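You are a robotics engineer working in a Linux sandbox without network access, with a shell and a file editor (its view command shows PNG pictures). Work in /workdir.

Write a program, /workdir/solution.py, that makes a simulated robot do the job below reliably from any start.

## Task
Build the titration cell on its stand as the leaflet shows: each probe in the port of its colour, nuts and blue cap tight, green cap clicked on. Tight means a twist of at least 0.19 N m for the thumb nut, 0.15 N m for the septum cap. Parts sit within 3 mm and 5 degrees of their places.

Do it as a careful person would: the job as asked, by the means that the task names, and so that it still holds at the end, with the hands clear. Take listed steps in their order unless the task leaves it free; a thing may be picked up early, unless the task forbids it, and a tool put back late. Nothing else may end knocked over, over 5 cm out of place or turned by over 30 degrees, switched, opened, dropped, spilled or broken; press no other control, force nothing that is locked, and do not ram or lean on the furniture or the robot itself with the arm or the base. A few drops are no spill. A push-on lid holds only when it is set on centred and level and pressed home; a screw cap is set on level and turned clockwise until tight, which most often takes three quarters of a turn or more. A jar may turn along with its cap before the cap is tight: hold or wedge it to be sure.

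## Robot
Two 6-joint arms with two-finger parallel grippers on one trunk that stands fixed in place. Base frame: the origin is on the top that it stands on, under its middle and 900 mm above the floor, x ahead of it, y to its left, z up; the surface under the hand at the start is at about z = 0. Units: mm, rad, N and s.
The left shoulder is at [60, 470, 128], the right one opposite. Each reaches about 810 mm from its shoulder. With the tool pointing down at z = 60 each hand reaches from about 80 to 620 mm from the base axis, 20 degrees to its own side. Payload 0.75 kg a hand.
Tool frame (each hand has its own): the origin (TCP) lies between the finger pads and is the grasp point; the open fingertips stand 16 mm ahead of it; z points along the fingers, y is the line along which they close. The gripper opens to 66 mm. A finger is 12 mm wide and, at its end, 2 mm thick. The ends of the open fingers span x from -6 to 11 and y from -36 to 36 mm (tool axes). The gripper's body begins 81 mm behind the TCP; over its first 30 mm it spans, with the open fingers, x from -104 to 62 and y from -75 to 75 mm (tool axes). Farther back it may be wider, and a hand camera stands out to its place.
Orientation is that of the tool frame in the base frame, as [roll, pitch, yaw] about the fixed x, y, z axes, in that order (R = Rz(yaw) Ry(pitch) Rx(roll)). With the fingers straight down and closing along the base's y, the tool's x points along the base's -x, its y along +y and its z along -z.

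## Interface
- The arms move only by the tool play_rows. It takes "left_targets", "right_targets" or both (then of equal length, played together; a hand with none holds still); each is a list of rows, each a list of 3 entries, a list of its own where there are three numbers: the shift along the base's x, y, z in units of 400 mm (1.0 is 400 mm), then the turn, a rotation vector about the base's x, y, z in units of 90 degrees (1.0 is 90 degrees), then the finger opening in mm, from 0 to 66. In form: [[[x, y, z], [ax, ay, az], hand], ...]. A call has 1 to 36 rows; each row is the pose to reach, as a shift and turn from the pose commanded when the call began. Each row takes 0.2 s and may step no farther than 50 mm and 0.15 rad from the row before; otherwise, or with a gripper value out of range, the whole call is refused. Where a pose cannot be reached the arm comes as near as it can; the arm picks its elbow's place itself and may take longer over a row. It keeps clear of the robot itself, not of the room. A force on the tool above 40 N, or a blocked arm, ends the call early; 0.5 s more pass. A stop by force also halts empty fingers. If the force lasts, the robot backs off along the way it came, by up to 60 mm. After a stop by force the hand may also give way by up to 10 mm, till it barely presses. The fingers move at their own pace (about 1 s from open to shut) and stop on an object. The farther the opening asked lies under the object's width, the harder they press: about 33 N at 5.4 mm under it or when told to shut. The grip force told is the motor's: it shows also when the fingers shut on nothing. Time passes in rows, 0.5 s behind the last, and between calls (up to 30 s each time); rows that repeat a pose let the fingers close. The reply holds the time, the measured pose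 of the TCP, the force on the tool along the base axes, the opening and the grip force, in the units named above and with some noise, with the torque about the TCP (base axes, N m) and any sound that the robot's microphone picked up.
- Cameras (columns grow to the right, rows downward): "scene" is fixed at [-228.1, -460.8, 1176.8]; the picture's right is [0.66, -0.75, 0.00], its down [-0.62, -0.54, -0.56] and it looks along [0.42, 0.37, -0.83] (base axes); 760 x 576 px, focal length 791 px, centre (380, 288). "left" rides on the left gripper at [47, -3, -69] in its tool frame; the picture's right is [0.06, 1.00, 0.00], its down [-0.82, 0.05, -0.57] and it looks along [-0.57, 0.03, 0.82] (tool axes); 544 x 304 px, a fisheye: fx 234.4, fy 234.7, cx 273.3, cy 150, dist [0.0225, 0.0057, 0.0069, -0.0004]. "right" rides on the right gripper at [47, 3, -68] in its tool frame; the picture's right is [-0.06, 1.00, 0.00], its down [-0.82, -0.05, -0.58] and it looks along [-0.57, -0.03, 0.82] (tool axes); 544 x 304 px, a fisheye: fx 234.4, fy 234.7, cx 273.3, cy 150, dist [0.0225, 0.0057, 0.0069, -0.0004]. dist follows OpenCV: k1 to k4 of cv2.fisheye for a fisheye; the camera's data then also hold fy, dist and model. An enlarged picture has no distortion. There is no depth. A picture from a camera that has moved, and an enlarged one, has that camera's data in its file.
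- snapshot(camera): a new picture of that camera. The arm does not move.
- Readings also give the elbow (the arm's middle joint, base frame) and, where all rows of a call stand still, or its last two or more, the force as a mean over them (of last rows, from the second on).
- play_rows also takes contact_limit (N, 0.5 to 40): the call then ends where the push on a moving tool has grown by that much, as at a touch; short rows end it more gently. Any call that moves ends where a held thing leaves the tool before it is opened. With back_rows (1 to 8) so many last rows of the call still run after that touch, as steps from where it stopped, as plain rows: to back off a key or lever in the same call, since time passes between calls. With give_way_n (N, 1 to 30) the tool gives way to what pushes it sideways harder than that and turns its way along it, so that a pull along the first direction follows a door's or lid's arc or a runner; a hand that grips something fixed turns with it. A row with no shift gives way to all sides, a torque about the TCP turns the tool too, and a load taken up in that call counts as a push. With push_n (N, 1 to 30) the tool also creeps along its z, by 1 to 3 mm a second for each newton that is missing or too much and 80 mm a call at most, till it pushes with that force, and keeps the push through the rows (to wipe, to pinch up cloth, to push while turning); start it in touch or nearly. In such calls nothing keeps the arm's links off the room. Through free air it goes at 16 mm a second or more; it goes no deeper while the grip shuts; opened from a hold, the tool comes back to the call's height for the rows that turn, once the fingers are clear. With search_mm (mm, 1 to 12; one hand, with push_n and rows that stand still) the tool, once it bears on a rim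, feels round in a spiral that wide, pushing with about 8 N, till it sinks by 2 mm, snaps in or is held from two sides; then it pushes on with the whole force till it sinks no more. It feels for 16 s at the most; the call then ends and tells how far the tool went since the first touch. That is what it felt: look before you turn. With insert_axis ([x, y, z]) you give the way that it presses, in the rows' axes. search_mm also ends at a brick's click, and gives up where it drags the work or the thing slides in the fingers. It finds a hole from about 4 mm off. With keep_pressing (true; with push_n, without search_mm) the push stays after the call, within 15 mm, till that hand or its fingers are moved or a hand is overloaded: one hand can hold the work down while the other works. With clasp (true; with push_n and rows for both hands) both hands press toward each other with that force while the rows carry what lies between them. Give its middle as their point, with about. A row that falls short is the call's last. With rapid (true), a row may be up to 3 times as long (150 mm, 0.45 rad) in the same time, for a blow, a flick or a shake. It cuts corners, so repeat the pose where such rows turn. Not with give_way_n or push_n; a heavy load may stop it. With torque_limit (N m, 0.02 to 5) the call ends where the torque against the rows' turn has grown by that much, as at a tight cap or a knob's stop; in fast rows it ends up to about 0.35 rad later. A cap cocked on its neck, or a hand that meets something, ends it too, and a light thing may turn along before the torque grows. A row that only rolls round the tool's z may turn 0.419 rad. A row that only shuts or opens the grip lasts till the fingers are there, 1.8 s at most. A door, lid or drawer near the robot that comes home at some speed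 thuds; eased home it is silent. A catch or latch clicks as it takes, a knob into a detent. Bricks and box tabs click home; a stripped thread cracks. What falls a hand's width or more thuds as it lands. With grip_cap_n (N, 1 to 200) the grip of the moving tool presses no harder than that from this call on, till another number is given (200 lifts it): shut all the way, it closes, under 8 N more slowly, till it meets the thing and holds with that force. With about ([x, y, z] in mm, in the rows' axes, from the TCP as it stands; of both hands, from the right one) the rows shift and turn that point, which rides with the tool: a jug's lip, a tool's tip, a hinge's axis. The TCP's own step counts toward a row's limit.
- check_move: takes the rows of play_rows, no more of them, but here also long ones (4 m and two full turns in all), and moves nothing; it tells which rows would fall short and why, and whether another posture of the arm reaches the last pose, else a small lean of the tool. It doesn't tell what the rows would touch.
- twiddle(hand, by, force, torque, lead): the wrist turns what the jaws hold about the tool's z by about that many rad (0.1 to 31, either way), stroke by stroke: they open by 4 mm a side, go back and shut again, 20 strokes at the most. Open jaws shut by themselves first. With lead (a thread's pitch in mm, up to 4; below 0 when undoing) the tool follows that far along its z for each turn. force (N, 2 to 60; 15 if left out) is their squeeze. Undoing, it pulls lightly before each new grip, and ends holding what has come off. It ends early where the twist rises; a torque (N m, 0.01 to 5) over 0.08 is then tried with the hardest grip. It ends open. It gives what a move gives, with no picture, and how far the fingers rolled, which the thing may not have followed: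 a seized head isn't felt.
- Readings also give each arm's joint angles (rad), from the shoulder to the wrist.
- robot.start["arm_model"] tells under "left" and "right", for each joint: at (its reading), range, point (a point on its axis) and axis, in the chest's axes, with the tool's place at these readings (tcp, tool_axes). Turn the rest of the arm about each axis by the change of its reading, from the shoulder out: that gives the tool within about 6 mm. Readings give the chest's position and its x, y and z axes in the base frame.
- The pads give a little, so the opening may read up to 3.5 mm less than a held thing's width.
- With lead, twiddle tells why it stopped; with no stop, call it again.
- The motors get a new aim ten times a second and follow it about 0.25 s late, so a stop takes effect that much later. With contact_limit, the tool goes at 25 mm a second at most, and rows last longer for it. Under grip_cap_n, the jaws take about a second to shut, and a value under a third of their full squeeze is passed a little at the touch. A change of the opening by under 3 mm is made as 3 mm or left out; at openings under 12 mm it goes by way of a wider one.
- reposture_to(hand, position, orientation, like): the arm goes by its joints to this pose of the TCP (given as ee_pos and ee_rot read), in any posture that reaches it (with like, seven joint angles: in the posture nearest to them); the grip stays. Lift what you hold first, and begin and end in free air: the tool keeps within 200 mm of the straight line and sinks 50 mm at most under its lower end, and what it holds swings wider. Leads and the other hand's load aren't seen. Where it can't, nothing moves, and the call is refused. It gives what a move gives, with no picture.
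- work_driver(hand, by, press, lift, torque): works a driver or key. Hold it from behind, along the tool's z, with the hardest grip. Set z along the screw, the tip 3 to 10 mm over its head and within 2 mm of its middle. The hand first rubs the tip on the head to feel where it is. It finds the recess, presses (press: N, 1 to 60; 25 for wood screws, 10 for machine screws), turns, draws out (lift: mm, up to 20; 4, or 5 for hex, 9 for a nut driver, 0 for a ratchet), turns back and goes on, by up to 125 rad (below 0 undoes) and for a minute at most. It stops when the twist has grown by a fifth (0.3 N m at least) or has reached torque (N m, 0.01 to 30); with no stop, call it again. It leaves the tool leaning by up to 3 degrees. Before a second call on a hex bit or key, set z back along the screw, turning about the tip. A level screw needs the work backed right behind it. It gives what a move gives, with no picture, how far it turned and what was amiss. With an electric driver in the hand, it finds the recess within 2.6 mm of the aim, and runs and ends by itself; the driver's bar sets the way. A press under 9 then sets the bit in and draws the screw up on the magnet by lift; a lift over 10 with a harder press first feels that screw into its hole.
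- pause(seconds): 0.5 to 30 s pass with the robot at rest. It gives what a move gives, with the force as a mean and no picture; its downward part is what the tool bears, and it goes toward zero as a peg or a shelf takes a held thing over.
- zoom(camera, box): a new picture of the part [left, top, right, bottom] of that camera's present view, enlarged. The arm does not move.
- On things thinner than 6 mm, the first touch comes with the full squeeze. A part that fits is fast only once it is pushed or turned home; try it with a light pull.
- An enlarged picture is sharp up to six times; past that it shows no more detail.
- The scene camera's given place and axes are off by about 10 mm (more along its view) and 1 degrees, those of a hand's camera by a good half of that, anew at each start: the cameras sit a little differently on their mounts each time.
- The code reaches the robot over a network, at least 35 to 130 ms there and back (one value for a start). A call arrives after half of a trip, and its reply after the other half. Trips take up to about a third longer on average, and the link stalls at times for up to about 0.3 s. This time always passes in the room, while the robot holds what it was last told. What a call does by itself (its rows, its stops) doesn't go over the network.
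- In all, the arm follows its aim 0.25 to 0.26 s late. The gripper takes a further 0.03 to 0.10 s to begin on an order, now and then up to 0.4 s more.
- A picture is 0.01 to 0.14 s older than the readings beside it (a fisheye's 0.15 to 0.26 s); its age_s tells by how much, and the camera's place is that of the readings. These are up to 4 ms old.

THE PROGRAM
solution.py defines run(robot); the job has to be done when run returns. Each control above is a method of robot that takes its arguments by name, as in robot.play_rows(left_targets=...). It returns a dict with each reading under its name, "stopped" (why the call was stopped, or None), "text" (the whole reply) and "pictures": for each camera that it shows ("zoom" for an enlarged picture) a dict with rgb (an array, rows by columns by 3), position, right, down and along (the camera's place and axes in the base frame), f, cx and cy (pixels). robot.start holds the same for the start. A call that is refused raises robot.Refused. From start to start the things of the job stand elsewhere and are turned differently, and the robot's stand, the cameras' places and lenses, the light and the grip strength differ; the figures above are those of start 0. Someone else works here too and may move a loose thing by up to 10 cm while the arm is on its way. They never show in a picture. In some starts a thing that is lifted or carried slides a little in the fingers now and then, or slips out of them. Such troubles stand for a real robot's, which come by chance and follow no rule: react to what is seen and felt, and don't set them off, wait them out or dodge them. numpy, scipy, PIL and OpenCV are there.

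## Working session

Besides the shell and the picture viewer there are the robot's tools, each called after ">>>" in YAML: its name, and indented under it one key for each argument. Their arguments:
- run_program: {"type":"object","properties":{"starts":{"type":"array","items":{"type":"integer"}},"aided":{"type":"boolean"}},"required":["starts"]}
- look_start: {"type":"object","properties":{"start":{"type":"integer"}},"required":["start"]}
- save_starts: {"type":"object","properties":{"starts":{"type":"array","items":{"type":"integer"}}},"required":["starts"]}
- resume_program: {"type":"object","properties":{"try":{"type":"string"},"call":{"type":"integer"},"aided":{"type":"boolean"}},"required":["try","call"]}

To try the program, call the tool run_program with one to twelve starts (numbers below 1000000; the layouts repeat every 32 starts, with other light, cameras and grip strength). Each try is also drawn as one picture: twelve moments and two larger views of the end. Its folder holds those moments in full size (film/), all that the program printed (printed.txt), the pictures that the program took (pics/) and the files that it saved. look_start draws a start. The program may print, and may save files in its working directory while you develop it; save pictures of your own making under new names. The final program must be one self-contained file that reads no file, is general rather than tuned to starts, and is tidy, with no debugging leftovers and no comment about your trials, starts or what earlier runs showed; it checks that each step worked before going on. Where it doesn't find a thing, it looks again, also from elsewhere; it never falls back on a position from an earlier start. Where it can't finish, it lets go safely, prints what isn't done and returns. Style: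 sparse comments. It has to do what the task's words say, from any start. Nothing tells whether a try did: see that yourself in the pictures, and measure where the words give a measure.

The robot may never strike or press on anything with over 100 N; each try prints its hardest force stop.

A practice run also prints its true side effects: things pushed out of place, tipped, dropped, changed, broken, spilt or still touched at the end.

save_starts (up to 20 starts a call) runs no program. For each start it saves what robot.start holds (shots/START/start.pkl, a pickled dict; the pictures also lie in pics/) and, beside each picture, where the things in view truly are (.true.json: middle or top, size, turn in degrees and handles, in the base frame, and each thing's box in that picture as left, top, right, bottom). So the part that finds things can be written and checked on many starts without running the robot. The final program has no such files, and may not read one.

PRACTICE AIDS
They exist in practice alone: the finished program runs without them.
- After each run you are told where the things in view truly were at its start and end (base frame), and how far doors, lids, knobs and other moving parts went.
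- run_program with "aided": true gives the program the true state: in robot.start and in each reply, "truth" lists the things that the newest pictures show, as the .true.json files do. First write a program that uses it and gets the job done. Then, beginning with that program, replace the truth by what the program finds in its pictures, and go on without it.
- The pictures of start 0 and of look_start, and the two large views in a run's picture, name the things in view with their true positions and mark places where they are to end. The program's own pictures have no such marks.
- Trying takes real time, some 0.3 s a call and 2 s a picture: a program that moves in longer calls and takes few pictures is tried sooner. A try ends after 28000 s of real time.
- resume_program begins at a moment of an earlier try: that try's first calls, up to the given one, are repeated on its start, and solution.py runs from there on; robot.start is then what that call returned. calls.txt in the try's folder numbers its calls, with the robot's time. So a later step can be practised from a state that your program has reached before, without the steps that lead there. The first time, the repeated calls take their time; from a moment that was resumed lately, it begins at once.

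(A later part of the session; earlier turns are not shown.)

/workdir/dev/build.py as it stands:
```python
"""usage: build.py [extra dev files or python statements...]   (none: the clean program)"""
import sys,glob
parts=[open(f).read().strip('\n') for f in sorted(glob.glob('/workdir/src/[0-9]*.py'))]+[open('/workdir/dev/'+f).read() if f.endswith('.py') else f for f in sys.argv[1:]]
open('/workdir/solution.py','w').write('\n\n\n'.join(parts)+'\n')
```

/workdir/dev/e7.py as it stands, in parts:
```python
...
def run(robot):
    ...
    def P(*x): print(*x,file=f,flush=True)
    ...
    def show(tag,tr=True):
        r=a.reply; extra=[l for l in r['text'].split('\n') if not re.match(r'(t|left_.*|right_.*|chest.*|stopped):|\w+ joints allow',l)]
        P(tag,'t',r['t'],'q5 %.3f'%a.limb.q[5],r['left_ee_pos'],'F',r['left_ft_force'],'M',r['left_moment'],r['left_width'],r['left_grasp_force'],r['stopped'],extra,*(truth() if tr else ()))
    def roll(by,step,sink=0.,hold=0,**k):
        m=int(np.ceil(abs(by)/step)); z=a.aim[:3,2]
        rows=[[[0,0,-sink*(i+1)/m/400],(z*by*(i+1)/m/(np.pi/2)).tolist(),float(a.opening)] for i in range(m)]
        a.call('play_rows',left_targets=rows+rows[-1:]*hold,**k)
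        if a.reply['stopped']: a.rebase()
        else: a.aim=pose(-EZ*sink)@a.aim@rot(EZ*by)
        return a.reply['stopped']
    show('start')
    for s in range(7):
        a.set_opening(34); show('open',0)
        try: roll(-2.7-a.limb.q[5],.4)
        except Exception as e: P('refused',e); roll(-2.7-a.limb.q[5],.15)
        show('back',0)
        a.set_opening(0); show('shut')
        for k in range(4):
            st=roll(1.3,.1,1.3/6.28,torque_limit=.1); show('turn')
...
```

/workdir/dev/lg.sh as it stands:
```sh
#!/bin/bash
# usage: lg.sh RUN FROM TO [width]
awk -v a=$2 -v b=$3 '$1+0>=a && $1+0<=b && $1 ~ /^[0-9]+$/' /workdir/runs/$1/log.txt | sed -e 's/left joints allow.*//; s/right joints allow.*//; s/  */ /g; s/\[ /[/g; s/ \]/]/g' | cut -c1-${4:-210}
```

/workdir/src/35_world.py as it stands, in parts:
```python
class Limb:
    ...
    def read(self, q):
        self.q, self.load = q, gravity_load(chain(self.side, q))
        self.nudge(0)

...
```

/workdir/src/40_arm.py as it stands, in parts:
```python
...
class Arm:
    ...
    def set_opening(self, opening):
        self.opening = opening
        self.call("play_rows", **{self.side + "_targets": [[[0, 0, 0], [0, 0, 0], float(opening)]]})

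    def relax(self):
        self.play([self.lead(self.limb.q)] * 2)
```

```bash
cd /workdir; cat runs/014_start8/log.txt | cut -c1-330
```

```text
{'name': 'thumb nut', 'centre': [210.0, 74.0, 153.0], 'size': [26.0, 26.0, 17.0], 'yaw': -117.0, 'tilt': 0, 'foot_top_z': [145.0, 162.0]}
start t 313.3 q5 -0.173 [212.6, 75.0, 164.0] F [-2.0, 4.9, -2.6] M [-0.13, -0.04, 0.0] 24.2 33.3 None [] nut [210.0, 74.0, 153.0] -117.0 [145.0, 162.0] stand [180.0, 132.0, 77.0] 87.0
open t 315.3 q5 -0.174 [212.4, 75.3, 163.9] F [1.6, -1.0, 0.8] M [0.06, 0.01, 0.0] 34.0 0.0 None []
back t 317.4 q5 -2.694 [212.2, 74.7, 164.0] F [-0.4, 0.8, -0.9] M [0.07, -0.03, -0.03] 34.0 0.0 None []
shut t 318.6 q5 -2.697 [213.6, 74.7, 163.7] F [0.8, -3.3, 0.1] M [0.08, 0.06, 0.03] 23.2 32.7 None [] nut [211.0, 73.0, 153.0] -116.0 [145.0, 162.0] stand [180.0, 132.0, 77.0] 87.0
turn t 322.1 q5 -1.404 [213.8, 74.1, 163.7] F [2.0, -5.6, -0.5] M [0.2, 0.02, -0.01] 23.2 32.5 None [] nut [210.0, 73.0, 153.0] 169.0 [145.0, 162.0] stand [180.0, 132.0, 77.0] 87.0
turn t 325.7 q5 -0.106 [213.4, 73.7, 163.7] F [1.5, -3.0, 0.2] M [-0.01, 0.22, 0.07] 23.0 33.1 None [] nut [210.0, 73.0, 153.0] 94.0 [145.0, 162.0] stand [180.0, 132.0, 77.0] 87.0
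turn t 329.1 q5 1.194 [212.7, 73.8, 163.7] F [-0.5, -0.8, -0.5] M [-0.18, 0.16, 0.06] 23.0 32.9 None [] nut [210.0, 73.0, 153.0] 19.0 [144.0, 161.0] stand [180.0, 132.0, 77.0] 87.0
turn t 332.5 q5 2.499 [212.8, 74.2, 163.4] F [1.6, -3.0, 0.3] M [0.02, -0.03, 0.08] 23.0 32.7 None [] nut [210.0, 73.0, 153.0] -56.0 [144.0, 161.0] stand [180.0, 132.0, 77.0] 87.0
open t 333.7 q5 2.504 [212.8, 74.3, 163.5] F [0.0, 1.9, -1.7] M [-0.14, -0.11, 0.02] 34.0 0.2 None []
back t 337.2 q5 -2.697 [213.0, 74.5, 163.8] F [-0.6, 0.4, -1.6] M [-0.1, -0.02, 0.01] 34.0 0.0 None []
shut t 338.3 q5 -2.702 [213.5, 74.8, 163.9] F [1.6, -2.7, 2.1] M [0.16, 0.14, 0.02] 24.8 32.9 None [] nut [210.0, 73.0, 153.0] -56.0 [144.0, 161.0] stand [180.0, 132.0, 77.0] 87.0
turn t 342.5 q5 -1.408 [213.9, 74.2, 163.6] F [2.0, -3.8, 0.5] M [0.17, 0.1, 0.01] 24.8 33.4 None [] nut [210.0, 73.0, 153.0] -130.0 [144.0, 161.0] stand [180.0, 132.0, 77.0] 87.0
turn t 345.9 q5 -0.113 [213.6, 73.5, 163.5] F [2.8, -6.0, 0.8] M [0.09, 0.33, 0.06] 24.6 32.8 None [] nut [211.0, 73.0, 152.0] 155.0 [144.0, 161.0] stand [180.0, 132.0, 77.0] 87.0
turn t 349.3 q5 1.188 [212.7, 73.8, 163.3] F [0.3, -1.3, 0.2] M [-0.03, 0.21, 0.02] 24.6 33.0 None [] nut [211.0, 73.0, 152.0] 81.0 [144.0, 161.0] stand [180.0, 132.0, 77.0] 87.0
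turn t 352.7 q5 2.491 [212.7, 74.7, 163.0] F [0.2, -1.2, -0.3] M [-0.14, 0.03, -0.02] 24.6 33.1 None [] nut [211.0, 73.0, 152.0] 6.0 [143.0, 160.0] stand [180.0, 132.0, 77.0] 87.0
open t 353.9 q5 2.493 [213.1, 74.4, 163.0] F [1.7, -4.4, 1.5] M [0.14, 0.1, 0.02] 33.8 0.0 None []
back t 357.2 q5 -2.686 [212.8, 74.6, 163.0] F [0.5, -0.7, -0.9] M [-0.13, 0.0, 0.0] 33.8 0.1 None []
shut t 358.2 q5 -2.692 [213.1, 74.4, 163.2] F [1.0, -2.3, 0.2] M [0.08, -0.01, -0.03] 23.7 33.0 None [] nut [211.0, 73.0, 152.0] 8.0 [143.0, 160.0] stand [180.0, 132.0, 77.0] 87.0
turn t 362.2 q5 -1.404 [213.2, 74.2, 163.0] F [0.0, -1.3, -0.1] M [0.09, 0.14, 0.0] 23.5 33.1 None [] nut [211.0, 73.0, 152.0] -64.0 [143.0, 160.0] stand [180.0, 132.0, 77.0] 87.0
turn t 365.6 q5 -0.105 [213.2, 74.1, 162.8] F [0.5, -0.7, -0.7] M [-0.12, 0.21, 0.06] 23.2 32.6 None [] nut [211.0, 73.0, 151.0] -137.0 [143.0, 160.0] stand [180.0, 132.0, 77.0] 87.0
turn t 369.1 q5 1.195 [213.5, 74.2, 162.6] F [2.1, -4.8, 0.7] M [0.15, 0.24, 0.03] 23.2 33.2 None [] nut [211.0, 73.0, 151.0] 149.0 [143.0, 160.0] stand [180.0, 132.0, 77.0] 87.0
turn t 372.6 q5 2.496 [213.4, 74.2, 162.4] F [-0.5, 0.3, 0.1] M [-0.18, 0.19, 0.04] 23.0 33.4 None [] nut [211.0, 73.0, 151.0] 76.0 [143.0, 160.0] stand [180.0, 132.0, 77.0] 87.0
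open t 373.8 q5 2.502 [213.4, 74.2, 162.4] F [-1.5, 0.5, -0.7] M [-0.03, -0.04, 0.0] 34.0 0.1 None []
back t 377.3 q5 -2.690 [212.8, 74.4, 162.4] F [-0.1, 1.4, -1.2] M [-0.09, -0.07, -0.02] 34.0 0.0 None []
shut t 378.4 q5 -2.695 [213.3, 74.5, 162.4] F [0.3, -0.7, 0.2] M [0.01, 0.0, 0.02] 24.6 33.5 None [] nut [211.0, 73.0, 151.0] 76.0 [143.0, 160.0] stand [180.0, 132.0, 77.0] 87.0
turn t 382.6 q5 -1.403 [213.7, 74.2, 162.1] F [1.9, -3.3, 1.0] M [0.08, 0.15, 0.03] 24.6 33.0 None [] nut [211.0, 73.0, 151.0] 2.0 [142.0, 159.0] stand [180.0, 132.0, 77.0] 87.0
turn t 386.0 q5 -0.112 [213.4, 73.8, 162.0] F [2.2, -5.0, 0.2] M [0.01, 0.37, 0.03] 24.6 32.6 None [] nut [210.0, 73.0, 151.0] -72.0 [142.0, 159.0] stand [180.0, 132.0, 77.0] 87.0
turn t 389.5 q5 1.200 [212.9, 74.0, 161.7] F [1.2, -1.5, 0.1] M [0.06, 0.09, 0.02] 24.6 32.6 None [] nut [211.0, 73.0, 150.0] -148.0 [142.0, 159.0] stand [180.0, 132.0, 77.0] 87.0
turn t 392.9 q5 2.495 [212.9, 74.3, 161.5] F [0.1, -2.3, 1.3] M [-0.06, 0.08, 0.0] 24.6 33.4 None [] nut [211.0, 73.0, 150.0] 138.0 [142.0, 159.0] stand [180.0, 132.0, 77.0] 87.0
open t 394.1 q5 2.503 [212.9, 74.4, 161.5] F [0.5, -0.5, -0.6] M [-0.03, -0.02, 0.01] 34.5 0.1 None []
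back t 397.6 q5 -2.695 [212.7, 74.6, 161.8] F [-0.5, 1.3, 0.0] M [-0.05, 0.05, 0.02] 34.5 0.1 None []
shut t 398.6 q5 -2.699 [213.5, 75.1, 161.8] F [0.2, -0.4, -0.6] M [0.03, 0.02, 0.03] 24.4 33.0 None [] nut [211.0, 73.0, 150.0] 139.0 [142.0, 159.0] stand [180.0, 132.0, 77.0] 87.0
turn t 402.4 q5 -1.410 [214.1, 74.4, 161.5] F [0.4, -1.4, -0.4] M [-0.08, 0.03, 0.0] 24.4 33.0 None [] nut [210.0, 73.0, 150.0] 65.0 [142.0, 159.0] stand [180.0, 132.0, 77.0] 87.0
turn t 405.9 q5 -0.110 [213.9, 73.7, 161.6] F [2.1, -2.4, -0.2] M [-0.11, 0.21, 0.01] 24.4 32.6 None [] nut [211.0, 74.0, 150.0] -8.0 [141.0, 158.0] stand [180.0, 132.0, 77.0] 87.0
turn t 409.2 q5 1.190 [212.8, 73.8, 161.4] F [-0.2, -0.7, 0.8] M [-0.11, 0.14, 0.04] 24.2 33.5 None [] nut [211.0, 74.0, 150.0] -82.0 [141.0, 158.0] stand [180.0, 132.0, 77.0] 87.0
turn t 412.7 q5 2.493 [213.0, 74.8, 161.1] F [0.8, -1.0, 0.5] M [-0.23, 0.01, 0.02] 24.2 33.1 None [] nut [211.0, 74.0, 149.0] -157.0 [141.0, 158.0] stand [180.0, 132.0, 77.0] 87.0
open t 413.9 q5 2.500 [213.0, 74.8, 161.1] F [0.2, -1.4, 0.3] M [-0.04, -0.03, 0.02] 34.3 0.0 None []
back t 417.3 q5 -2.693 [213.2, 74.5, 161.0] F [0.0, 1.5, -0.8] M [-0.14, -0.01, -0.01] 34.3 0.1 None []
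shut t 418.3 q5 -2.697 [213.4, 74.6, 160.9] F [1.1, 0.6, 0.7] M [-0.07, -0.05, -0.02] 23.7 32.9 None [] nut [211.0, 74.0, 149.0] -156.0 [141.0, 158.0] stand [180.0, 132.0, 77.0] 87.0
turn t 421.7 q5 -1.407 [213.4, 74.4, 160.7] F [2.9, -5.5, 2.4] M [0.18, 0.03, 0.01] 23.7 32.7 None [] nut [211.0, 74.0, 149.0] 129.0 [141.0, 158.0] stand [180.0, 132.0, 77.0] 87.0
turn t 425.1 q5 -0.109 [213.2, 74.5, 160.6] F [0.6, -0.4, -0.8] M [-0.19, 0.22, 0.06] 23.5 32.5 None [] nut [211.0, 74.0, 149.0] 53.0 [141.0, 158.0] stand [180.0, 132.0, 77.0] 87.0
turn t 428.6 q5 1.195 [213.3, 74.6, 160.4] F [1.0, -3.2, 2.0] M [0.19, 0.04, 0.0] 23.5 33.1 None [] nut [211.0, 74.0, 149.0] -22.0 [140.0, 157.0] stand [180.0, 132.0, 77.0] 87.0
turn t 432.0 q5 2.493 [213.4, 74.4, 160.2] F [1.1, -2.0, 1.0] M [0.0, 0.1, 0.04] 23.5 33.2 None [] nut [211.0, 74.0, 149.0] -97.0 [140.0, 157.0] stand [180.0, 132.0, 77.0] 87.0
open t 433.2 q5 2.501 [213.4, 74.5, 160.2] F [0.1, 0.0, -1.1] M [-0.05, -0.04, -0.01] 34.5 0.1 None []
back t 436.7 q5 -2.698 [213.0, 74.5, 160.2] F [-0.1, -0.1, 0.4] M [-0.04, 0.0, 0.01] 34.5 0.0 None []
shut t 437.8 q5 -2.700 [213.3, 74.6, 160.2] F [0.6, -1.4, 0.0] M [-0.03, -0.05, -0.01] 24.8 32.6 None [] nut [211.0, 74.0, 149.0] -96.0 [140.0, 157.0] stand [180.0, 132.0, 77.0] 87.0
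turn t 442.4 q5 -1.409 [213.5, 74.5, 160.0] F [2.3, -4.2, 0.4] M [0.04, 0.22, 0.07] 24.8 33.1 None [] nut [211.0, 74.0, 148.0] -170.0 [140.0, 157.0] stand [180.0, 132.0, 77.0] 87.0
turn t 445.9 q5 -0.113 [213.4, 74.2, 159.9] F [0.6, -1.4, 0.8] M [-0.11, 0.31, 0.03] 24.8 32.6 None [] nut [211.0, 74.0, 148.0] 115.0 [140.0, 157.0] stand [180.0, 132.0, 77.0] 87.0
turn t 449.3 q5 1.186 [213.2, 74.3, 159.7] F [1.2, -1.6, 0.1] M [-0.06, 0.18, 0.04] 24.8 32.8 None [] nut [211.0, 74.0, 148.0] 41.0 [139.0, 156.0] stand [180.0, 132.0, 77.0] 87.0
turn t 452.7 q5 2.491 [213.2, 74.5, 159.6] F [1.4, -2.1, 0.3] M [-0.01, 0.06, 0.03] 24.8 33.3 None [] nut [211.0, 74.0, 148.0] -34.0 [139.0, 156.0] stand [180.0, 132.0, 77.0] 87.0
more t 454.1 q5 2.522 [213.3, 74.5, 159.6] F [0.5, -1.3, 0.0] M [-0.1, 0.09, 0.02] 24.8 32.8 None [] nut [211.0, 74.0, 148.0] -36.0 [139.0, 156.0] stand [180.0, 132.0, 77.0] 87.0
more t 455.5 q5 2.553 [213.3, 74.5, 159.6] F [0.4, -0.6, -0.5] M [-0.12, 0.13, 0.02] 24.8 33.2 None [] nut [211.0, 74.0, 148.0] -37.0 [139.0, 156.0] stand [180.0, 132.0, 77.0] 87.0
more t 456.9 q5 2.585 [213.3, 74.5, 159.6] F [0.9, -1.1, 0.4] M [-0.09, 0.1, 0.01] 24.8 32.9 None [] nut [211.0, 74.0, 148.0] -39.0 [139.0, 156.0] stand [180.0, 132.0, 77.0] 87.0
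more t 458.3 q5 2.618 [213.3, 74.5, 159.6] F [1.0, -0.9, -0.1] M [-0.06, 0.08, 0.02] 24.8 32.7 None [] nut [211.0, 74.0, 148.0] -41.0 [139.0, 156.0] stand [180.0, 132.0, 77.0] 87.0
more t 459.7 q5 2.649 [213.3, 74.5, 159.6] F [0.1, -0.3, 0.7] M [-0.09, 0.09, 0.04] 24.8 32.7 None [] nut [211.0, 74.0, 148.0] -43.0 [139.0, 156.0] stand [180.0, 132.0, 77.0] 87.0
more t 461.1 q5 2.675 [213.3, 74.6, 159.6] F [-0.5, -1.0, 0.3] M [-0.1, 0.11, 0.04] 24.8 33.0 None [] nut [211.0, 74.0, 148.0] -44.0 [139.0, 156.0] stand [180.0, 132.0, 77.0] 87.0
more t 462.5 q5 2.708 [213.3, 74.6, 159.6] F [0.8, -1.2, 0.1] M [-0.1, 0.07, 0.01] 24.8 31.8 None [] nut [211.0, 74.0, 148.0] -46.0 [139.0, 156.0] stand [180.0, 132.0, 77.0] 87.0
more t 464.1 q5 2.740 [213.3, 74.6, 159.6] F [0.7, -0.5, 0.4] M [-0.07, 0.08, 0.04] 24.8 33.3 None [] nut [211.0, 74.0, 148.0] -48.0 [139.0, 156.0] stand [180.0, 132.0, 77.0] 87.0
more t 465.5 q5 2.770 [213.3, 74.6, 159.6] F [0.4, -1.0, 0.5] M [-0.06, 0.11, 0.06] 24.8 32.6 None [] nut [211.0, 74.0, 148.0] -50.0 [139.0, 156.0] stand [180.0, 132.0, 77.0] 87.0
more t 466.9 q5 2.793 [213.3, 74.6, 159.6] F [1.2, -0.8, -0.6] M [-0.06, 0.12, 0.03] 24.8 32.9 None [] nut [211.0, 74.0, 148.0] -51.0 [139.0, 156.0] stand [180.0, 132.0, 77.0] 87.0
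more t 468.4 q5 2.824 [213.3, 74.6, 159.6] F [1.5, -2.5, 0.5] M [-0.06, 0.16, 0.02] 24.8 33.2 None [] nut [211.0, 74.0, 148.0] -53.0 [139.0, 156.0] stand [180.0, 132.0, 77.0] 87.0
more t 469.8 q5 2.854 [213.3, 74.6, 159.5] F [0.4, -1.3, 0.8] M [-0.09, 0.11, 0.05] 24.8 32.7 None [] nut [211.0, 74.0, 148.0] -55.0 [139.0, 156.0] stand [180.0, 132.0, 77.0] 87.0
more t 471.2 q5 2.887 [213.3, 74.6, 159.5] F [0.1, -1.0, -0.3] M [-0.07, 0.12, 0.07] 24.8 33.2 None [] nut [211.0, 74.0, 148.0] -56.0 [139.0, 156.0] stand [180.0, 132.0, 77.0] 87.0
more t 472.6 q5 2.917 [213.3, 74.6, 159.5] F [0.6, -1.6, -0.2] M [-0.08, 0.08, 0.04] 24.8 33.5 None [] nut [211.0, 74.0, 148.0] -58.0 [139.0, 156.0] stand [180.0, 132.0, 77.0] 87.0
relax t 473.8 q5 2.918 [213.3, 74.6, 159.5] F [1.1, -1.9, 0.5] M [0.03, 0.17, -0.03] 24.8 33.0 None [] nut [211.0, 74.0, 148.0] -58.0 [139.0, 156.0] stand [180.0, 132.0, 77.0] 87.0
open t 475.1 q5 2.918 [213.5, 74.6, 159.6] F [1.2, -1.9, 1.0] M [0.16, 0.1, 0.03] 33.8 0.1 None [] nut [211.0, 74.0, 148.0] -58.0 [139.0, 156.0] stand [180.0, 132.0, 77.0] 87.0
```

```bash
cd /workdir && tail -2 runs/014_start8/calls.txt; python - <<'E'
s=open('dev/e7.py').read()
a=s.index("    show('start')")
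s=s[:a]+'''    a.opening=34; show('start')
    for s in range(2):
        a.set_opening(34); roll(-2.7-a.limb.q[5],.4); a.set_opening(0); show('shut')
        st=roll(5.3,.15,.8,torque_limit=.1); show('turn')
        if st: break
    for k in range(22):
        roll(.03,.03,hold=3); show('more'); P(a.reply.get('left_mean force'),[k for k in a.reply if 'mean' in k])
        if abs(a.reply['left_moment'][2])>.42: break
    a.relax(); show('relax'); a.set_opening(34); show('open')
    roll(-.5,.4); a.set_opening(0); show('shut')
    st=roll(1.,.05,0,torque_limit=.25); show('turn')
    a.relax(); show('relax'); a.set_opening(34); show('open')
'''
open('dev/e7.py','w').write(s)
E
python dev/build.py e7.py
```

```text
284 475.1 s play_rows
285 475.2 s snapshot
```

>>> resume_program:
  try: "014_start8"
  call: 284
  aided: true

```text
start 8: the program ran to its end; ended at 552 s after 70 calls; force stops 0; side effects: none; picture: runs/015_start8/film.png
truly, at the start (base frame, mm): cell stirrer stand middle [180.0, 132.0, 77.0], turned 87.0 degrees; centring ring middle [466.0, 238.0, 8.0], turned -153.0 degrees; glass titration cell middle [275.0, 350.0, 41.0], turned -100.0 degrees; stirring cross middle [355.0, 181.0, 6.0], turned -124.0 degrees; seal ring middle [219.0, 502.0, 6.0], turned 140.0 degrees; cell head middle [444.0, 431.0, 16.0], turned -50.0 degrees; rubber septum middle [281.0, 256.0, 7.0], turned -135.0 degrees; drying tube middle [420.0, -70.0, 101.0], turned -90.0 degrees; platinum electrode middle [420.0, -170.0, 67.0], turned -90.0 degrees; dosing tip middle [420.0, -120.0, 63.0], turned -90.0 degrees; drain tube middle [420.0, -20.0, 63.0], turned -90.0 degrees; thumb nut middle [284.0, -9.0, 13.0], turned -112.0 degrees;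 thumb nut middle [184.0, -71.0, 9.0], turned -78.0 degrees; thumb nut middle [251.0, -263.0, 9.0], turned -109.0 degrees; septum cap middle [499.0, 60.0, 11.0], turned -3.0 degrees; vent cap middle [540.0, -72.0, 10.0], turned 133.0 degrees
truly, at the end (base frame, mm): cell stirrer stand middle [180.0, 132.0, 77.0], turned 87.0 degrees; centring ring middle [181.0, 133.0, 46.0], turned 114.0 degrees; glass titration cell middle [181.0, 133.0, 80.0], turned -139.0 degrees; stirring cross middle [181.0, 131.0, 49.0], turned -134.0 degrees; seal ring middle [182.0, 132.0, 121.0], turned 81.0 degrees; cell head middle [169.0, 132.0, 144.0], turned 87.0 degrees; rubber septum middle [281.0, 256.0, 7.0], turned -135.0 degrees; drying tube middle [420.0, -70.0, 101.0], turned -90.0 degrees; platinum electrode middle [420.0, -170.0, 67.0], turned -90.0 degrees; dosing tip middle [420.0, -120.0, 63.0], turned -90.0 degrees; drain tube middle [420.0, -20.0, 63.0], turned -90.0 degrees; thumb nut middle [211.0, 74.0, 146.0], turned 151.0 degrees; thumb nut middle [184.0, -71.0, 9.0], turned -78.0 degrees; thumb nut middle [251.0, -263.0, 9.0], turned -109.0 degrees; septum cap middle [499.0, 60.0, 11.0], turned -3.0 degrees; vent cap middle [540.0, -72.0, 10.0], turned 133.0 degrees
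```

```bash
cd /workdir; grep -v '^\[' runs/015_start8/log.txt | cut -c1-330; sed -n 5,7p runs/015_start8/log.txt | cut -c1-200
```

```text
{'name': 'thumb nut', 'centre': [211.0, 74.0, 148.0], 'size': [26.0, 26.0, 17.0], 'yaw': -58.0, 'tilt': 0, 'foot_top_z': [139.0, 156.0]}
start t 475.1 q5 2.918 [213.6, 74.5, 159.7] F [0.2, -1.2, -0.2] M [0.16, 0.08, -0.01] 33.8 0.0 None [] nut [211.0, 74.0, 148.0] -58.0 [139.0, 156.0] stand [180.0, 132.0, 77.0] 87.0
shut t 480.8 q5 -2.701 [213.6, 74.9, 159.9] F [0.5, -2.3, -0.2] M [0.08, 0.12, 0.03] 24.6 32.7 None [] nut [211.0, 74.0, 148.0] -58.0 [139.0, 156.0] stand [180.0, 132.0, 77.0] 87.0
turn t 490.4 q5 2.588 [213.1, 74.7, 159.3] F [-0.4, 2.8, -0.4] M [-0.3, 0.17, 0.05] 24.6 32.7 None [] nut [211.0, 74.0, 147.0] -2.0 [138.0, 155.0] stand [180.0, 132.0, 77.0] 87.0
shut t 496.2 q5 -2.687 [213.5, 74.3, 159.5] F [1.0, -1.0, 0.3] M [-0.06, 0.01, 0.01] 24.6 33.8 None [] nut [211.0, 74.0, 147.0] -2.0 [138.0, 155.0] stand [180.0, 132.0, 77.0] 87.0
turn t 503.2 q5 -0.673 [213.4, 74.4, 159.0] F [0.5, 1.7, -0.2] M [-0.07, -0.04, -0.06] 24.6 32.8 stopped in row 15 (left hand): the torque grew by the amount asked; the commanded pose is now the measured one ['stopped in row 15 (left hand): the torque grew by the amount asked; the commanded pose is now the measured one'] nut [21
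more t 504.8 q5 -0.653 [213.4, 74.5, 159.0] F [0.3, -2.2, 1.2] M [0.09, 0.05, 0.06] 24.6 33.3 None [] nut [211.0, 74.0, 147.0] -118.0 [138.0, 155.0] stand [180.0, 132.0, 77.0] 87.0
more t 506.4 q5 -0.622 [213.4, 74.5, 159.0] F [0.2, -2.4, 2.5] M [0.06, 0.07, -0.01] 24.6 33.2 None [] nut [211.0, 74.0, 147.0] -120.0 [138.0, 155.0] stand [180.0, 132.0, 77.0] 87.0
more t 508.0 q5 -0.593 [213.4, 74.5, 159.0] F [1.0, -1.3, 1.6] M [-0.02, 0.11, 0.03] 24.6 33.0 None [] nut [211.0, 74.0, 147.0] -121.0 [138.0, 155.0] stand [180.0, 132.0, 77.0] 87.0
more t 509.6 q5 -0.564 [213.4, 74.5, 159.0] F [0.5, -1.6, 2.0] M [0.05, 0.11, 0.07] 24.6 32.7 None [] nut [211.0, 74.0, 147.0] -123.0 [138.0, 155.0] stand [180.0, 132.0, 77.0] 87.0
more t 511.3 q5 -0.536 [213.4, 74.5, 159.0] F [1.0, -2.1, 1.4] M [0.05, 0.13, 0.04] 24.6 33.5 None [] nut [211.0, 74.0, 147.0] -125.0 [138.0, 155.0] stand [180.0, 132.0, 77.0] 87.0
more t 512.9 q5 -0.505 [213.4, 74.5, 159.0] F [0.5, -2.4, 2.6] M [0.08, 0.08, 0.0] 24.6 33.4 None [] nut [211.0, 74.0, 147.0] -126.0 [138.0, 155.0] stand [180.0, 132.0, 77.0] 87.0
more t 514.5 q5 -0.483 [213.4, 74.5, 159.0] F [-0.9, 4.0, -0.4] M [-0.26, 0.13, 0.05] 24.6 33.0 None [] nut [211.0, 74.0, 147.0] -128.0 [138.0, 155.0] stand [180.0, 132.0, 77.0] 87.0
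more t 516.1 q5 -0.446 [213.4, 74.5, 159.0] F [-0.2, -2.0, 0.8] M [0.05, 0.1, 0.04] 24.6 32.7 None [] nut [211.0, 74.0, 147.0] -130.0 [138.0, 155.0] stand [180.0, 132.0, 77.0] 87.0
more t 517.8 q5 -0.416 [213.4, 74.5, 159.0] F [-1.0, 2.6, 1.2] M [-0.04, 0.03, 0.01] 24.6 32.8 None [] nut [211.0, 74.0, 147.0] -131.0 [138.0, 155.0] stand [180.0, 132.0, 77.0] 87.0
more t 519.4 q5 -0.387 [213.4, 74.5, 159.0] F [-0.4, 1.1, 0.4] M [-0.08, 0.03, 0.02] 24.6 33.7 None [] nut [211.0, 74.0, 147.0] -133.0 [138.0, 155.0] stand [180.0, 132.0, 77.0] 87.0
more t 521.0 q5 -0.357 [213.4, 74.5, 159.0] F [-1.5, 2.0, 0.5] M [-0.08, 0.05, 0.01] 24.6 32.8 None [] nut [211.0, 74.0, 147.0] -135.0 [138.0, 155.0] stand [180.0, 132.0, 77.0] 87.0
more t 522.7 q5 -0.327 [213.4, 74.5, 159.0] F [-0.4, 2.4, -0.2] M [-0.22, -0.02, 0.0] 24.6 32.5 None [] nut [211.0, 74.0, 147.0] -136.0 [138.0, 155.0] stand [180.0, 132.0, 77.0] 87.0
more t 524.3 q5 -0.303 [213.4, 74.4, 159.0] F [-1.1, 4.9, -0.6] M [-0.33, 0.19, 0.08] 24.6 33.0 None [] nut [211.0, 74.0, 146.0] -138.0 [138.0, 155.0] stand [180.0, 132.0, 77.0] 87.0
more t 525.9 q5 -0.265 [213.4, 74.4, 159.0] F [-0.6, 0.9, 1.6] M [-0.16, 0.05, 0.01] 24.6 33.2 None [] nut [211.0, 74.0, 146.0] -140.0 [138.0, 155.0] stand [180.0, 132.0, 77.0] 87.0
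more t 527.5 q5 -0.242 [213.4, 74.4, 159.0] F [-1.6, 3.9, -0.7] M [-0.34, 0.23, 0.03] 24.6 32.7 None [] nut [211.0, 74.0, 146.0] -141.0 [138.0, 155.0] stand [180.0, 132.0, 77.0] 87.0
more t 529.1 q5 -0.208 [213.4, 74.4, 159.0] F [0.6, -0.5, 1.4] M [0.02, 0.07, 0.05] 24.6 32.2 None [] nut [211.0, 74.0, 146.0] -143.0 [138.0, 155.0] stand [180.0, 132.0, 77.0] 87.0
more t 530.7 q5 -0.176 [213.4, 74.4, 159.0] F [-0.6, -0.3, 0.8] M [0.01, 0.05, 0.07] 24.6 32.6 None [] nut [211.0, 74.0, 146.0] -145.0 [138.0, 155.0] stand [180.0, 132.0, 77.0] 87.0
more t 532.4 q5 -0.149 [213.4, 74.4, 159.0] F [-1.2, 1.2, -0.6] M [-0.3, 0.21, 0.05] 24.6 32.7 None [] nut [211.0, 74.0, 146.0] -146.0 [138.0, 155.0] stand [180.0, 132.0, 77.0] 87.0
more t 534.0 q5 -0.115 [213.4, 74.4, 159.0] F [0.8, -3.2, 3.1] M [0.18, 0.12, 0.07] 24.6 32.5 None [] nut [211.0, 74.0, 146.0] -148.0 [138.0, 155.0] stand [180.0, 132.0, 77.0] 87.0
more t 535.7 q5 -0.091 [213.4, 74.4, 159.0] F [0.7, -1.4, 0.1] M [-0.26, 0.27, 0.05] 24.6 33.2 None [] nut [211.0, 74.0, 146.0] -150.0 [138.0, 155.0] stand [180.0, 132.0, 77.0] 87.0
more t 537.3 q5 -0.058 [213.4, 74.4, 159.0] F [0.0, -0.6, 0.5] M [-0.27, 0.3, 0.09] 24.6 32.7 None [] nut [211.0, 74.0, 146.0] -152.0 [138.0, 155.0] stand [180.0, 132.0, 77.0] 87.0
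more t 538.9 q5 -0.033 [213.4, 74.4, 159.0] F [0.0, -0.9, -0.5] M [-0.25, 0.28, 0.07] 24.6 32.7 None [] nut [211.0, 74.0, 146.0] -153.0 [138.0, 155.0] stand [180.0, 132.0, 77.0] 87.0
relax t 540.1 q5 -0.035 [213.4, 74.4, 159.0] F [0.1, -1.1, 0.0] M [-0.15, 0.14, -0.07] 24.6 32.9 None [] nut [211.0, 74.0, 146.0] -153.0 [138.0, 155.0] stand [180.0, 132.0, 77.0] 87.0
open t 541.3 q5 -0.035 [213.4, 74.4, 159.0] F [0.4, -0.6, 0.4] M [-0.09, 0.0, 0.0] 34.7 0.1 None [] nut [211.0, 74.0, 146.0] -153.0 [138.0, 155.0] stand [180.0, 132.0, 77.0] 87.0
shut t 543.5 q5 -0.535 [212.9, 75.0, 158.9] F [-0.6, 2.7, 0.4] M [-0.23, -0.01, -0.01] 23.0 32.4 None [] nut [211.0, 74.0, 146.0] -153.0 [138.0, 155.0] stand [180.0, 132.0, 77.0] 87.0
turn t 549.1 q5 0.449 [213.5, 75.3, 159.0] F [1.0, -2.8, 5.2] M [0.16, 0.32, 0.07] 23.0 33.4 None [] nut [211.0, 74.0, 146.0] 150.0 [138.0, 155.0] stand [180.0, 132.0, 77.0] 87.0
relax t 550.3 q5 0.449 [213.5, 75.3, 159.0] F [0.4, -1.0, 2.7] M [0.11, 0.19, -0.05] 23.0 32.8 None [] nut [211.0, 74.0, 146.0] 151.0 [138.0, 155.0] stand [180.0, 132.0, 77.0] 87.0
open t 551.5 q5 0.442 [213.5, 75.3, 159.0] F [0.9, -1.0, 1.4] M [0.06, 0.03, -0.01] 34.0 0.1 None [] nut [211.0, 74.0, 146.0] 151.0 [138.0, 155.0] stand [180.0, 132.0, 77.0] 87.0
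shut t 496.2 q5 -2.687 [213.5, 74.3, 159.5] F [1.0, -1.0, 0.3] M [-0.06, 0.01, 0.01] 24.6 33.8 None [] nut [211.0, 74.0, 147.0] -2.0 [138.0, 155.0] stand [180.0, 132.0, 77.0] 87.0
turn t 503.2 q5 -0.673 [213.4, 74.4, 159.0] F [0.5, 1.7, -0.2] M [-0.07, -0.04, -0.06] 24.6 32.8 stopped in row 15 (left hand): the torque grew by the amount asked; the commanded pose is now the measu
more t 504.8 q5 -0.653 [213.4, 74.5, 159.0] F [0.3, -2.2, 1.2] M [0.09, 0.05, 0.06] 24.6 33.3 None [] nut [211.0, 74.0, 147.0] -118.0 [138.0, 155.0] stand [180.0, 132.0, 77.0] 87.0
```

```bash
cd /workdir && dev/lg.sh 013_start8 301 450 230 | grep -v "true" | tail -75 | cut -c1-200 | grep -v "^3[0-9][0-9] # " | head -20;  dev/lg.sh 013_start8 420 450 230
```

```text
378 . play l 16 t1101 p [322.7 289.5 313.8] F [4.1 -2.8 3.] w 39.10 0.10 
380 . play l 18 t1106 p [334.6 520. 313.8] F [5. 1.1 3.3] w 39.10 0.00 
382 . play l 11 t1109 p [507.2 430.8 339.1] F [-2.7 0.2 -1.1] w 39.10 0.00 
384 . play l 23 t1114 p [176.1 678.1 313.4] F [2.6 3.9 3.6] w 39.10 0.00 
388 trouble the dosing tip cannot be found
390 . play r 28 t1122 p [365.5 -218.4 332.9] F [-3.6 -2.9 -3.4] w 26.00 0.00 
391 . play r 15 t1126 p [196.4 -44.2 337.3] F [-1.6 -5.8 -4.8] w 26.00 0.10 
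393 . play r 15 t1130 p [158.6 -189.4 313.5] F [2.4 4.3 4.5] w 26.00 0.00 
395 . play r 19 t1135 p [258.7 -232.4 313.3] F [-2.6 -4.4 -2.8] w 26.00 0.10 
396 . play r 15 t1138 p [319. -285.4 313.8] F [-3.9 -2.5 -3.3] w 26.00 0.00 
398 . play r 16 t1143 p [401.9 -181.3 337.3] F [-4.7 -3.2 -3.6] w 26.00 0.00 
400 . play r 18 t1147 p [334.3 -514.1 313.6] F [6.4 -0.1 3.6] w 26.00 0.10 
401 # r f260 fing100/0 rack94/0 nut100/0 drai26/2!(13) dryi70/0
402 . play r 11 t1150 p [505.8 -429.3 337.5] F [-4.1 -0.5 -2.4] w 26.00 0.00 
403 # r f260 fing97/0
404 . play r 23 t1156 p [182. -674.5 313.1] F [2.7 -2.8 2.1] w 26.00 0.10 
405 # s f1582 head3/0!(43) blue28/12!(100) nut15/0!(100) nut22/0!(37)
406 # s f1582 stan16/0!(33) rack96/0 gree100/0 head7/0!(54) glas8/0!(8) blue26/12!(100) nut16/0!(76) nut17/0!(100) drai100/0 elec98/0 dryi78/0
407 # s f1582 stan12/0!(57) rack100/0!(12) head6/0!(83) cent25/0!(9) glas21/0!(13) blue24/11!(100) nut13/0!(100) nut16/0!(100)
408 # s f1582 stan13/0!(54) rack97/0 gree100/0 nut100/0 head5/0!(78) cent31/0!(9) glas16/0!(13) blue23/11!(100) nut18/0!(100) drai100/0 elec99/0 dryi78/0
420 # l f260 fing100/0 stan30/14!(11)
421 . play l 11 t1189 p [507.7 431.9 338.7] F [-3.9 1.6 -2.6] w 39.10 0.00 
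422 # l f260 fing87/0
423 . play l 23 t1194 p [177. 677.7 314.] F [2.1 2.6 2.5] w 39.10 0.10 
424 # s f1582 head2/0!(43) blue27/12!(100) nut15/0!(100) nut21/0!(37)
425 # s f1582 stan11/0!(33) rack96/0 gree100/0 head6/0!(54) glas4/0!(8) blue26/13!(100) nut17/0!(76) nut18/0!(100) drai100/0 elec98/0 dryi79/0
426 # s f1582 stan11/0!(57) rack100/0!(12) head6/0!(83) cent21/0!(9) glas18/0!(13) blue24/12!(100) nut12/0!(100) nut16/0!(100)
427 # s f1582 stan9/0!(54) rack97/0 gree100/0 nut100/0 head5/0!(78) cent25/0!(9) glas18/0!(13) blue25/11!(100) nut16/0!(100) drai100/0 elec99/0 dryi78/0
427 trouble the dosing tip cannot be found
427 SKIPPED dosing tip the dosing tip could not be fitted
427 STEP drain tube real 1727
427 PICK drain tube left tilt 23 [423.45 -21.31 63.08] cpu 36
428 . play l 28 t1204 p [521.7 169.5 235.5] F [-7.4 3.7 -3.1] w 26.00 0.10 
429 . play l 14 t1207 p [421. -20.5 198.4] F [-6.3 8.6 -4.1] w 26.00 0.00 
430 # l f495 fing99/0 rack100/0 gree100/1 drai100/0 dryi82/1
430 drain tube true [420. -20. 63.] tilt0 z[8.0, 118.0] est-true [3.4 -1.3 0.1] | stand e [-3.7 8.1 0.7]
431 . play l 6 t1209 p [419.3 -19.2 144.5] F [-1.7 1.6 -1.1] w 26.00 0.10 
432 # l f523 fing99/0 rack92/2!(12) gree97/0 drai100/0 dryi81/1
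432 drain tube true [420. -20. 63.] tilt0 z[8.0, 118.0] est-true [3.3 -1.4 0.1] | stand e [-3.7 8.1 0.7]
433 . play l 6 t1211 p [418.4 -19.8 114.8] F [-0.6 0.2 1.9] w 26.00 0.00 
434 . play l 1 t1213 p [418.8 -19.7 112.6] F [-3.8 5.9 1.] w 12.90 32.80 
435 . play l 8 t1215 p [420.1 -19.5 195.] F [-6. 8.7 -3.8] w 12.90 33.00 
435 PLACE drain tube [204.97 151.8 73.7]
436 . play l 20 t1220 p [206.3 155.3 267.9] F [3.6 -4.9 1.7] w 12.90 33.30 
437 # l f503 stan25/2!(8) rack90/1 nut88/1 head9/0!(59) blue13/1!(70) nut19/0!(100) drai90/0
437 drain tube true [202. 154. 220.] tilt1 z[165.0, 276.0] est-true [3.6 -0.6 0.2] inhand [0.1 0.1 -0. 0.3 0.3 1.1] | stand e [-3.7 8.1 0.7]
438 . play l 4 t1221 p [205.5 155.8 250.5] F [3.8 -4.5 2.6] w 12.90 33.60 
439 # l f498 stan21/6!(7) rack84/1 nut68/0 head10/0!(64) blue12/2!(59) nut25/3!(100) drai90/0
439 drain tube true [202. 153. 203.] tilt1 z[148.0, 258.0] est-true [3. -0.1 0.1] inhand [0.1 0. -0. 0.4 0.4 1.1] | stand e [-3.7 8.1 0.7]
440 # s f3100 stan8/0!(24) head5/0!(82) cent4/0!(6) glas12/1!(13) blue13/11!(100) nut2/0!(75) nut16/0!(100) drai100/1
440 drain tube true [202. 153. 203.] tilt1 z[148.0, 258.0] est-true [2.8 -0.3 -0.4] inhand [-0.2 0.5 -0. 0.1 0.2 0.8] | stand e [-3.7 8.1 0.7]
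441 . play l 3 t1223 p [205.7 155.6 245.4] F [2.9 -3.1 1.7] w 12.90 33.10 
442 . play l 5 t1225 p [205.2 154.6 242.] F [1.3 0. 13.7] w 13.10 33.20 
442 entered 65.60
443 . play l 18 t1227 p [190.2 137.9 229.2] F [-2.4 0. -1.7] w 13.10 33.00 stopped in row 8 (left hand): the force on the tool passed its limit at 40 N (the readings are from after the stop); the commanded pose is now the measured
443 trouble stopped in row 8 (left hand): the force on the tool passed its limit at 40 N (the readings are from after the stop); the commanded pose is now the measured one
443 SKIPPED drain tube stopped in row 8 (left hand): the force on the tool passed its limit at 40 N (the readings are from after the stop); the commanded pose is now the measured one
```

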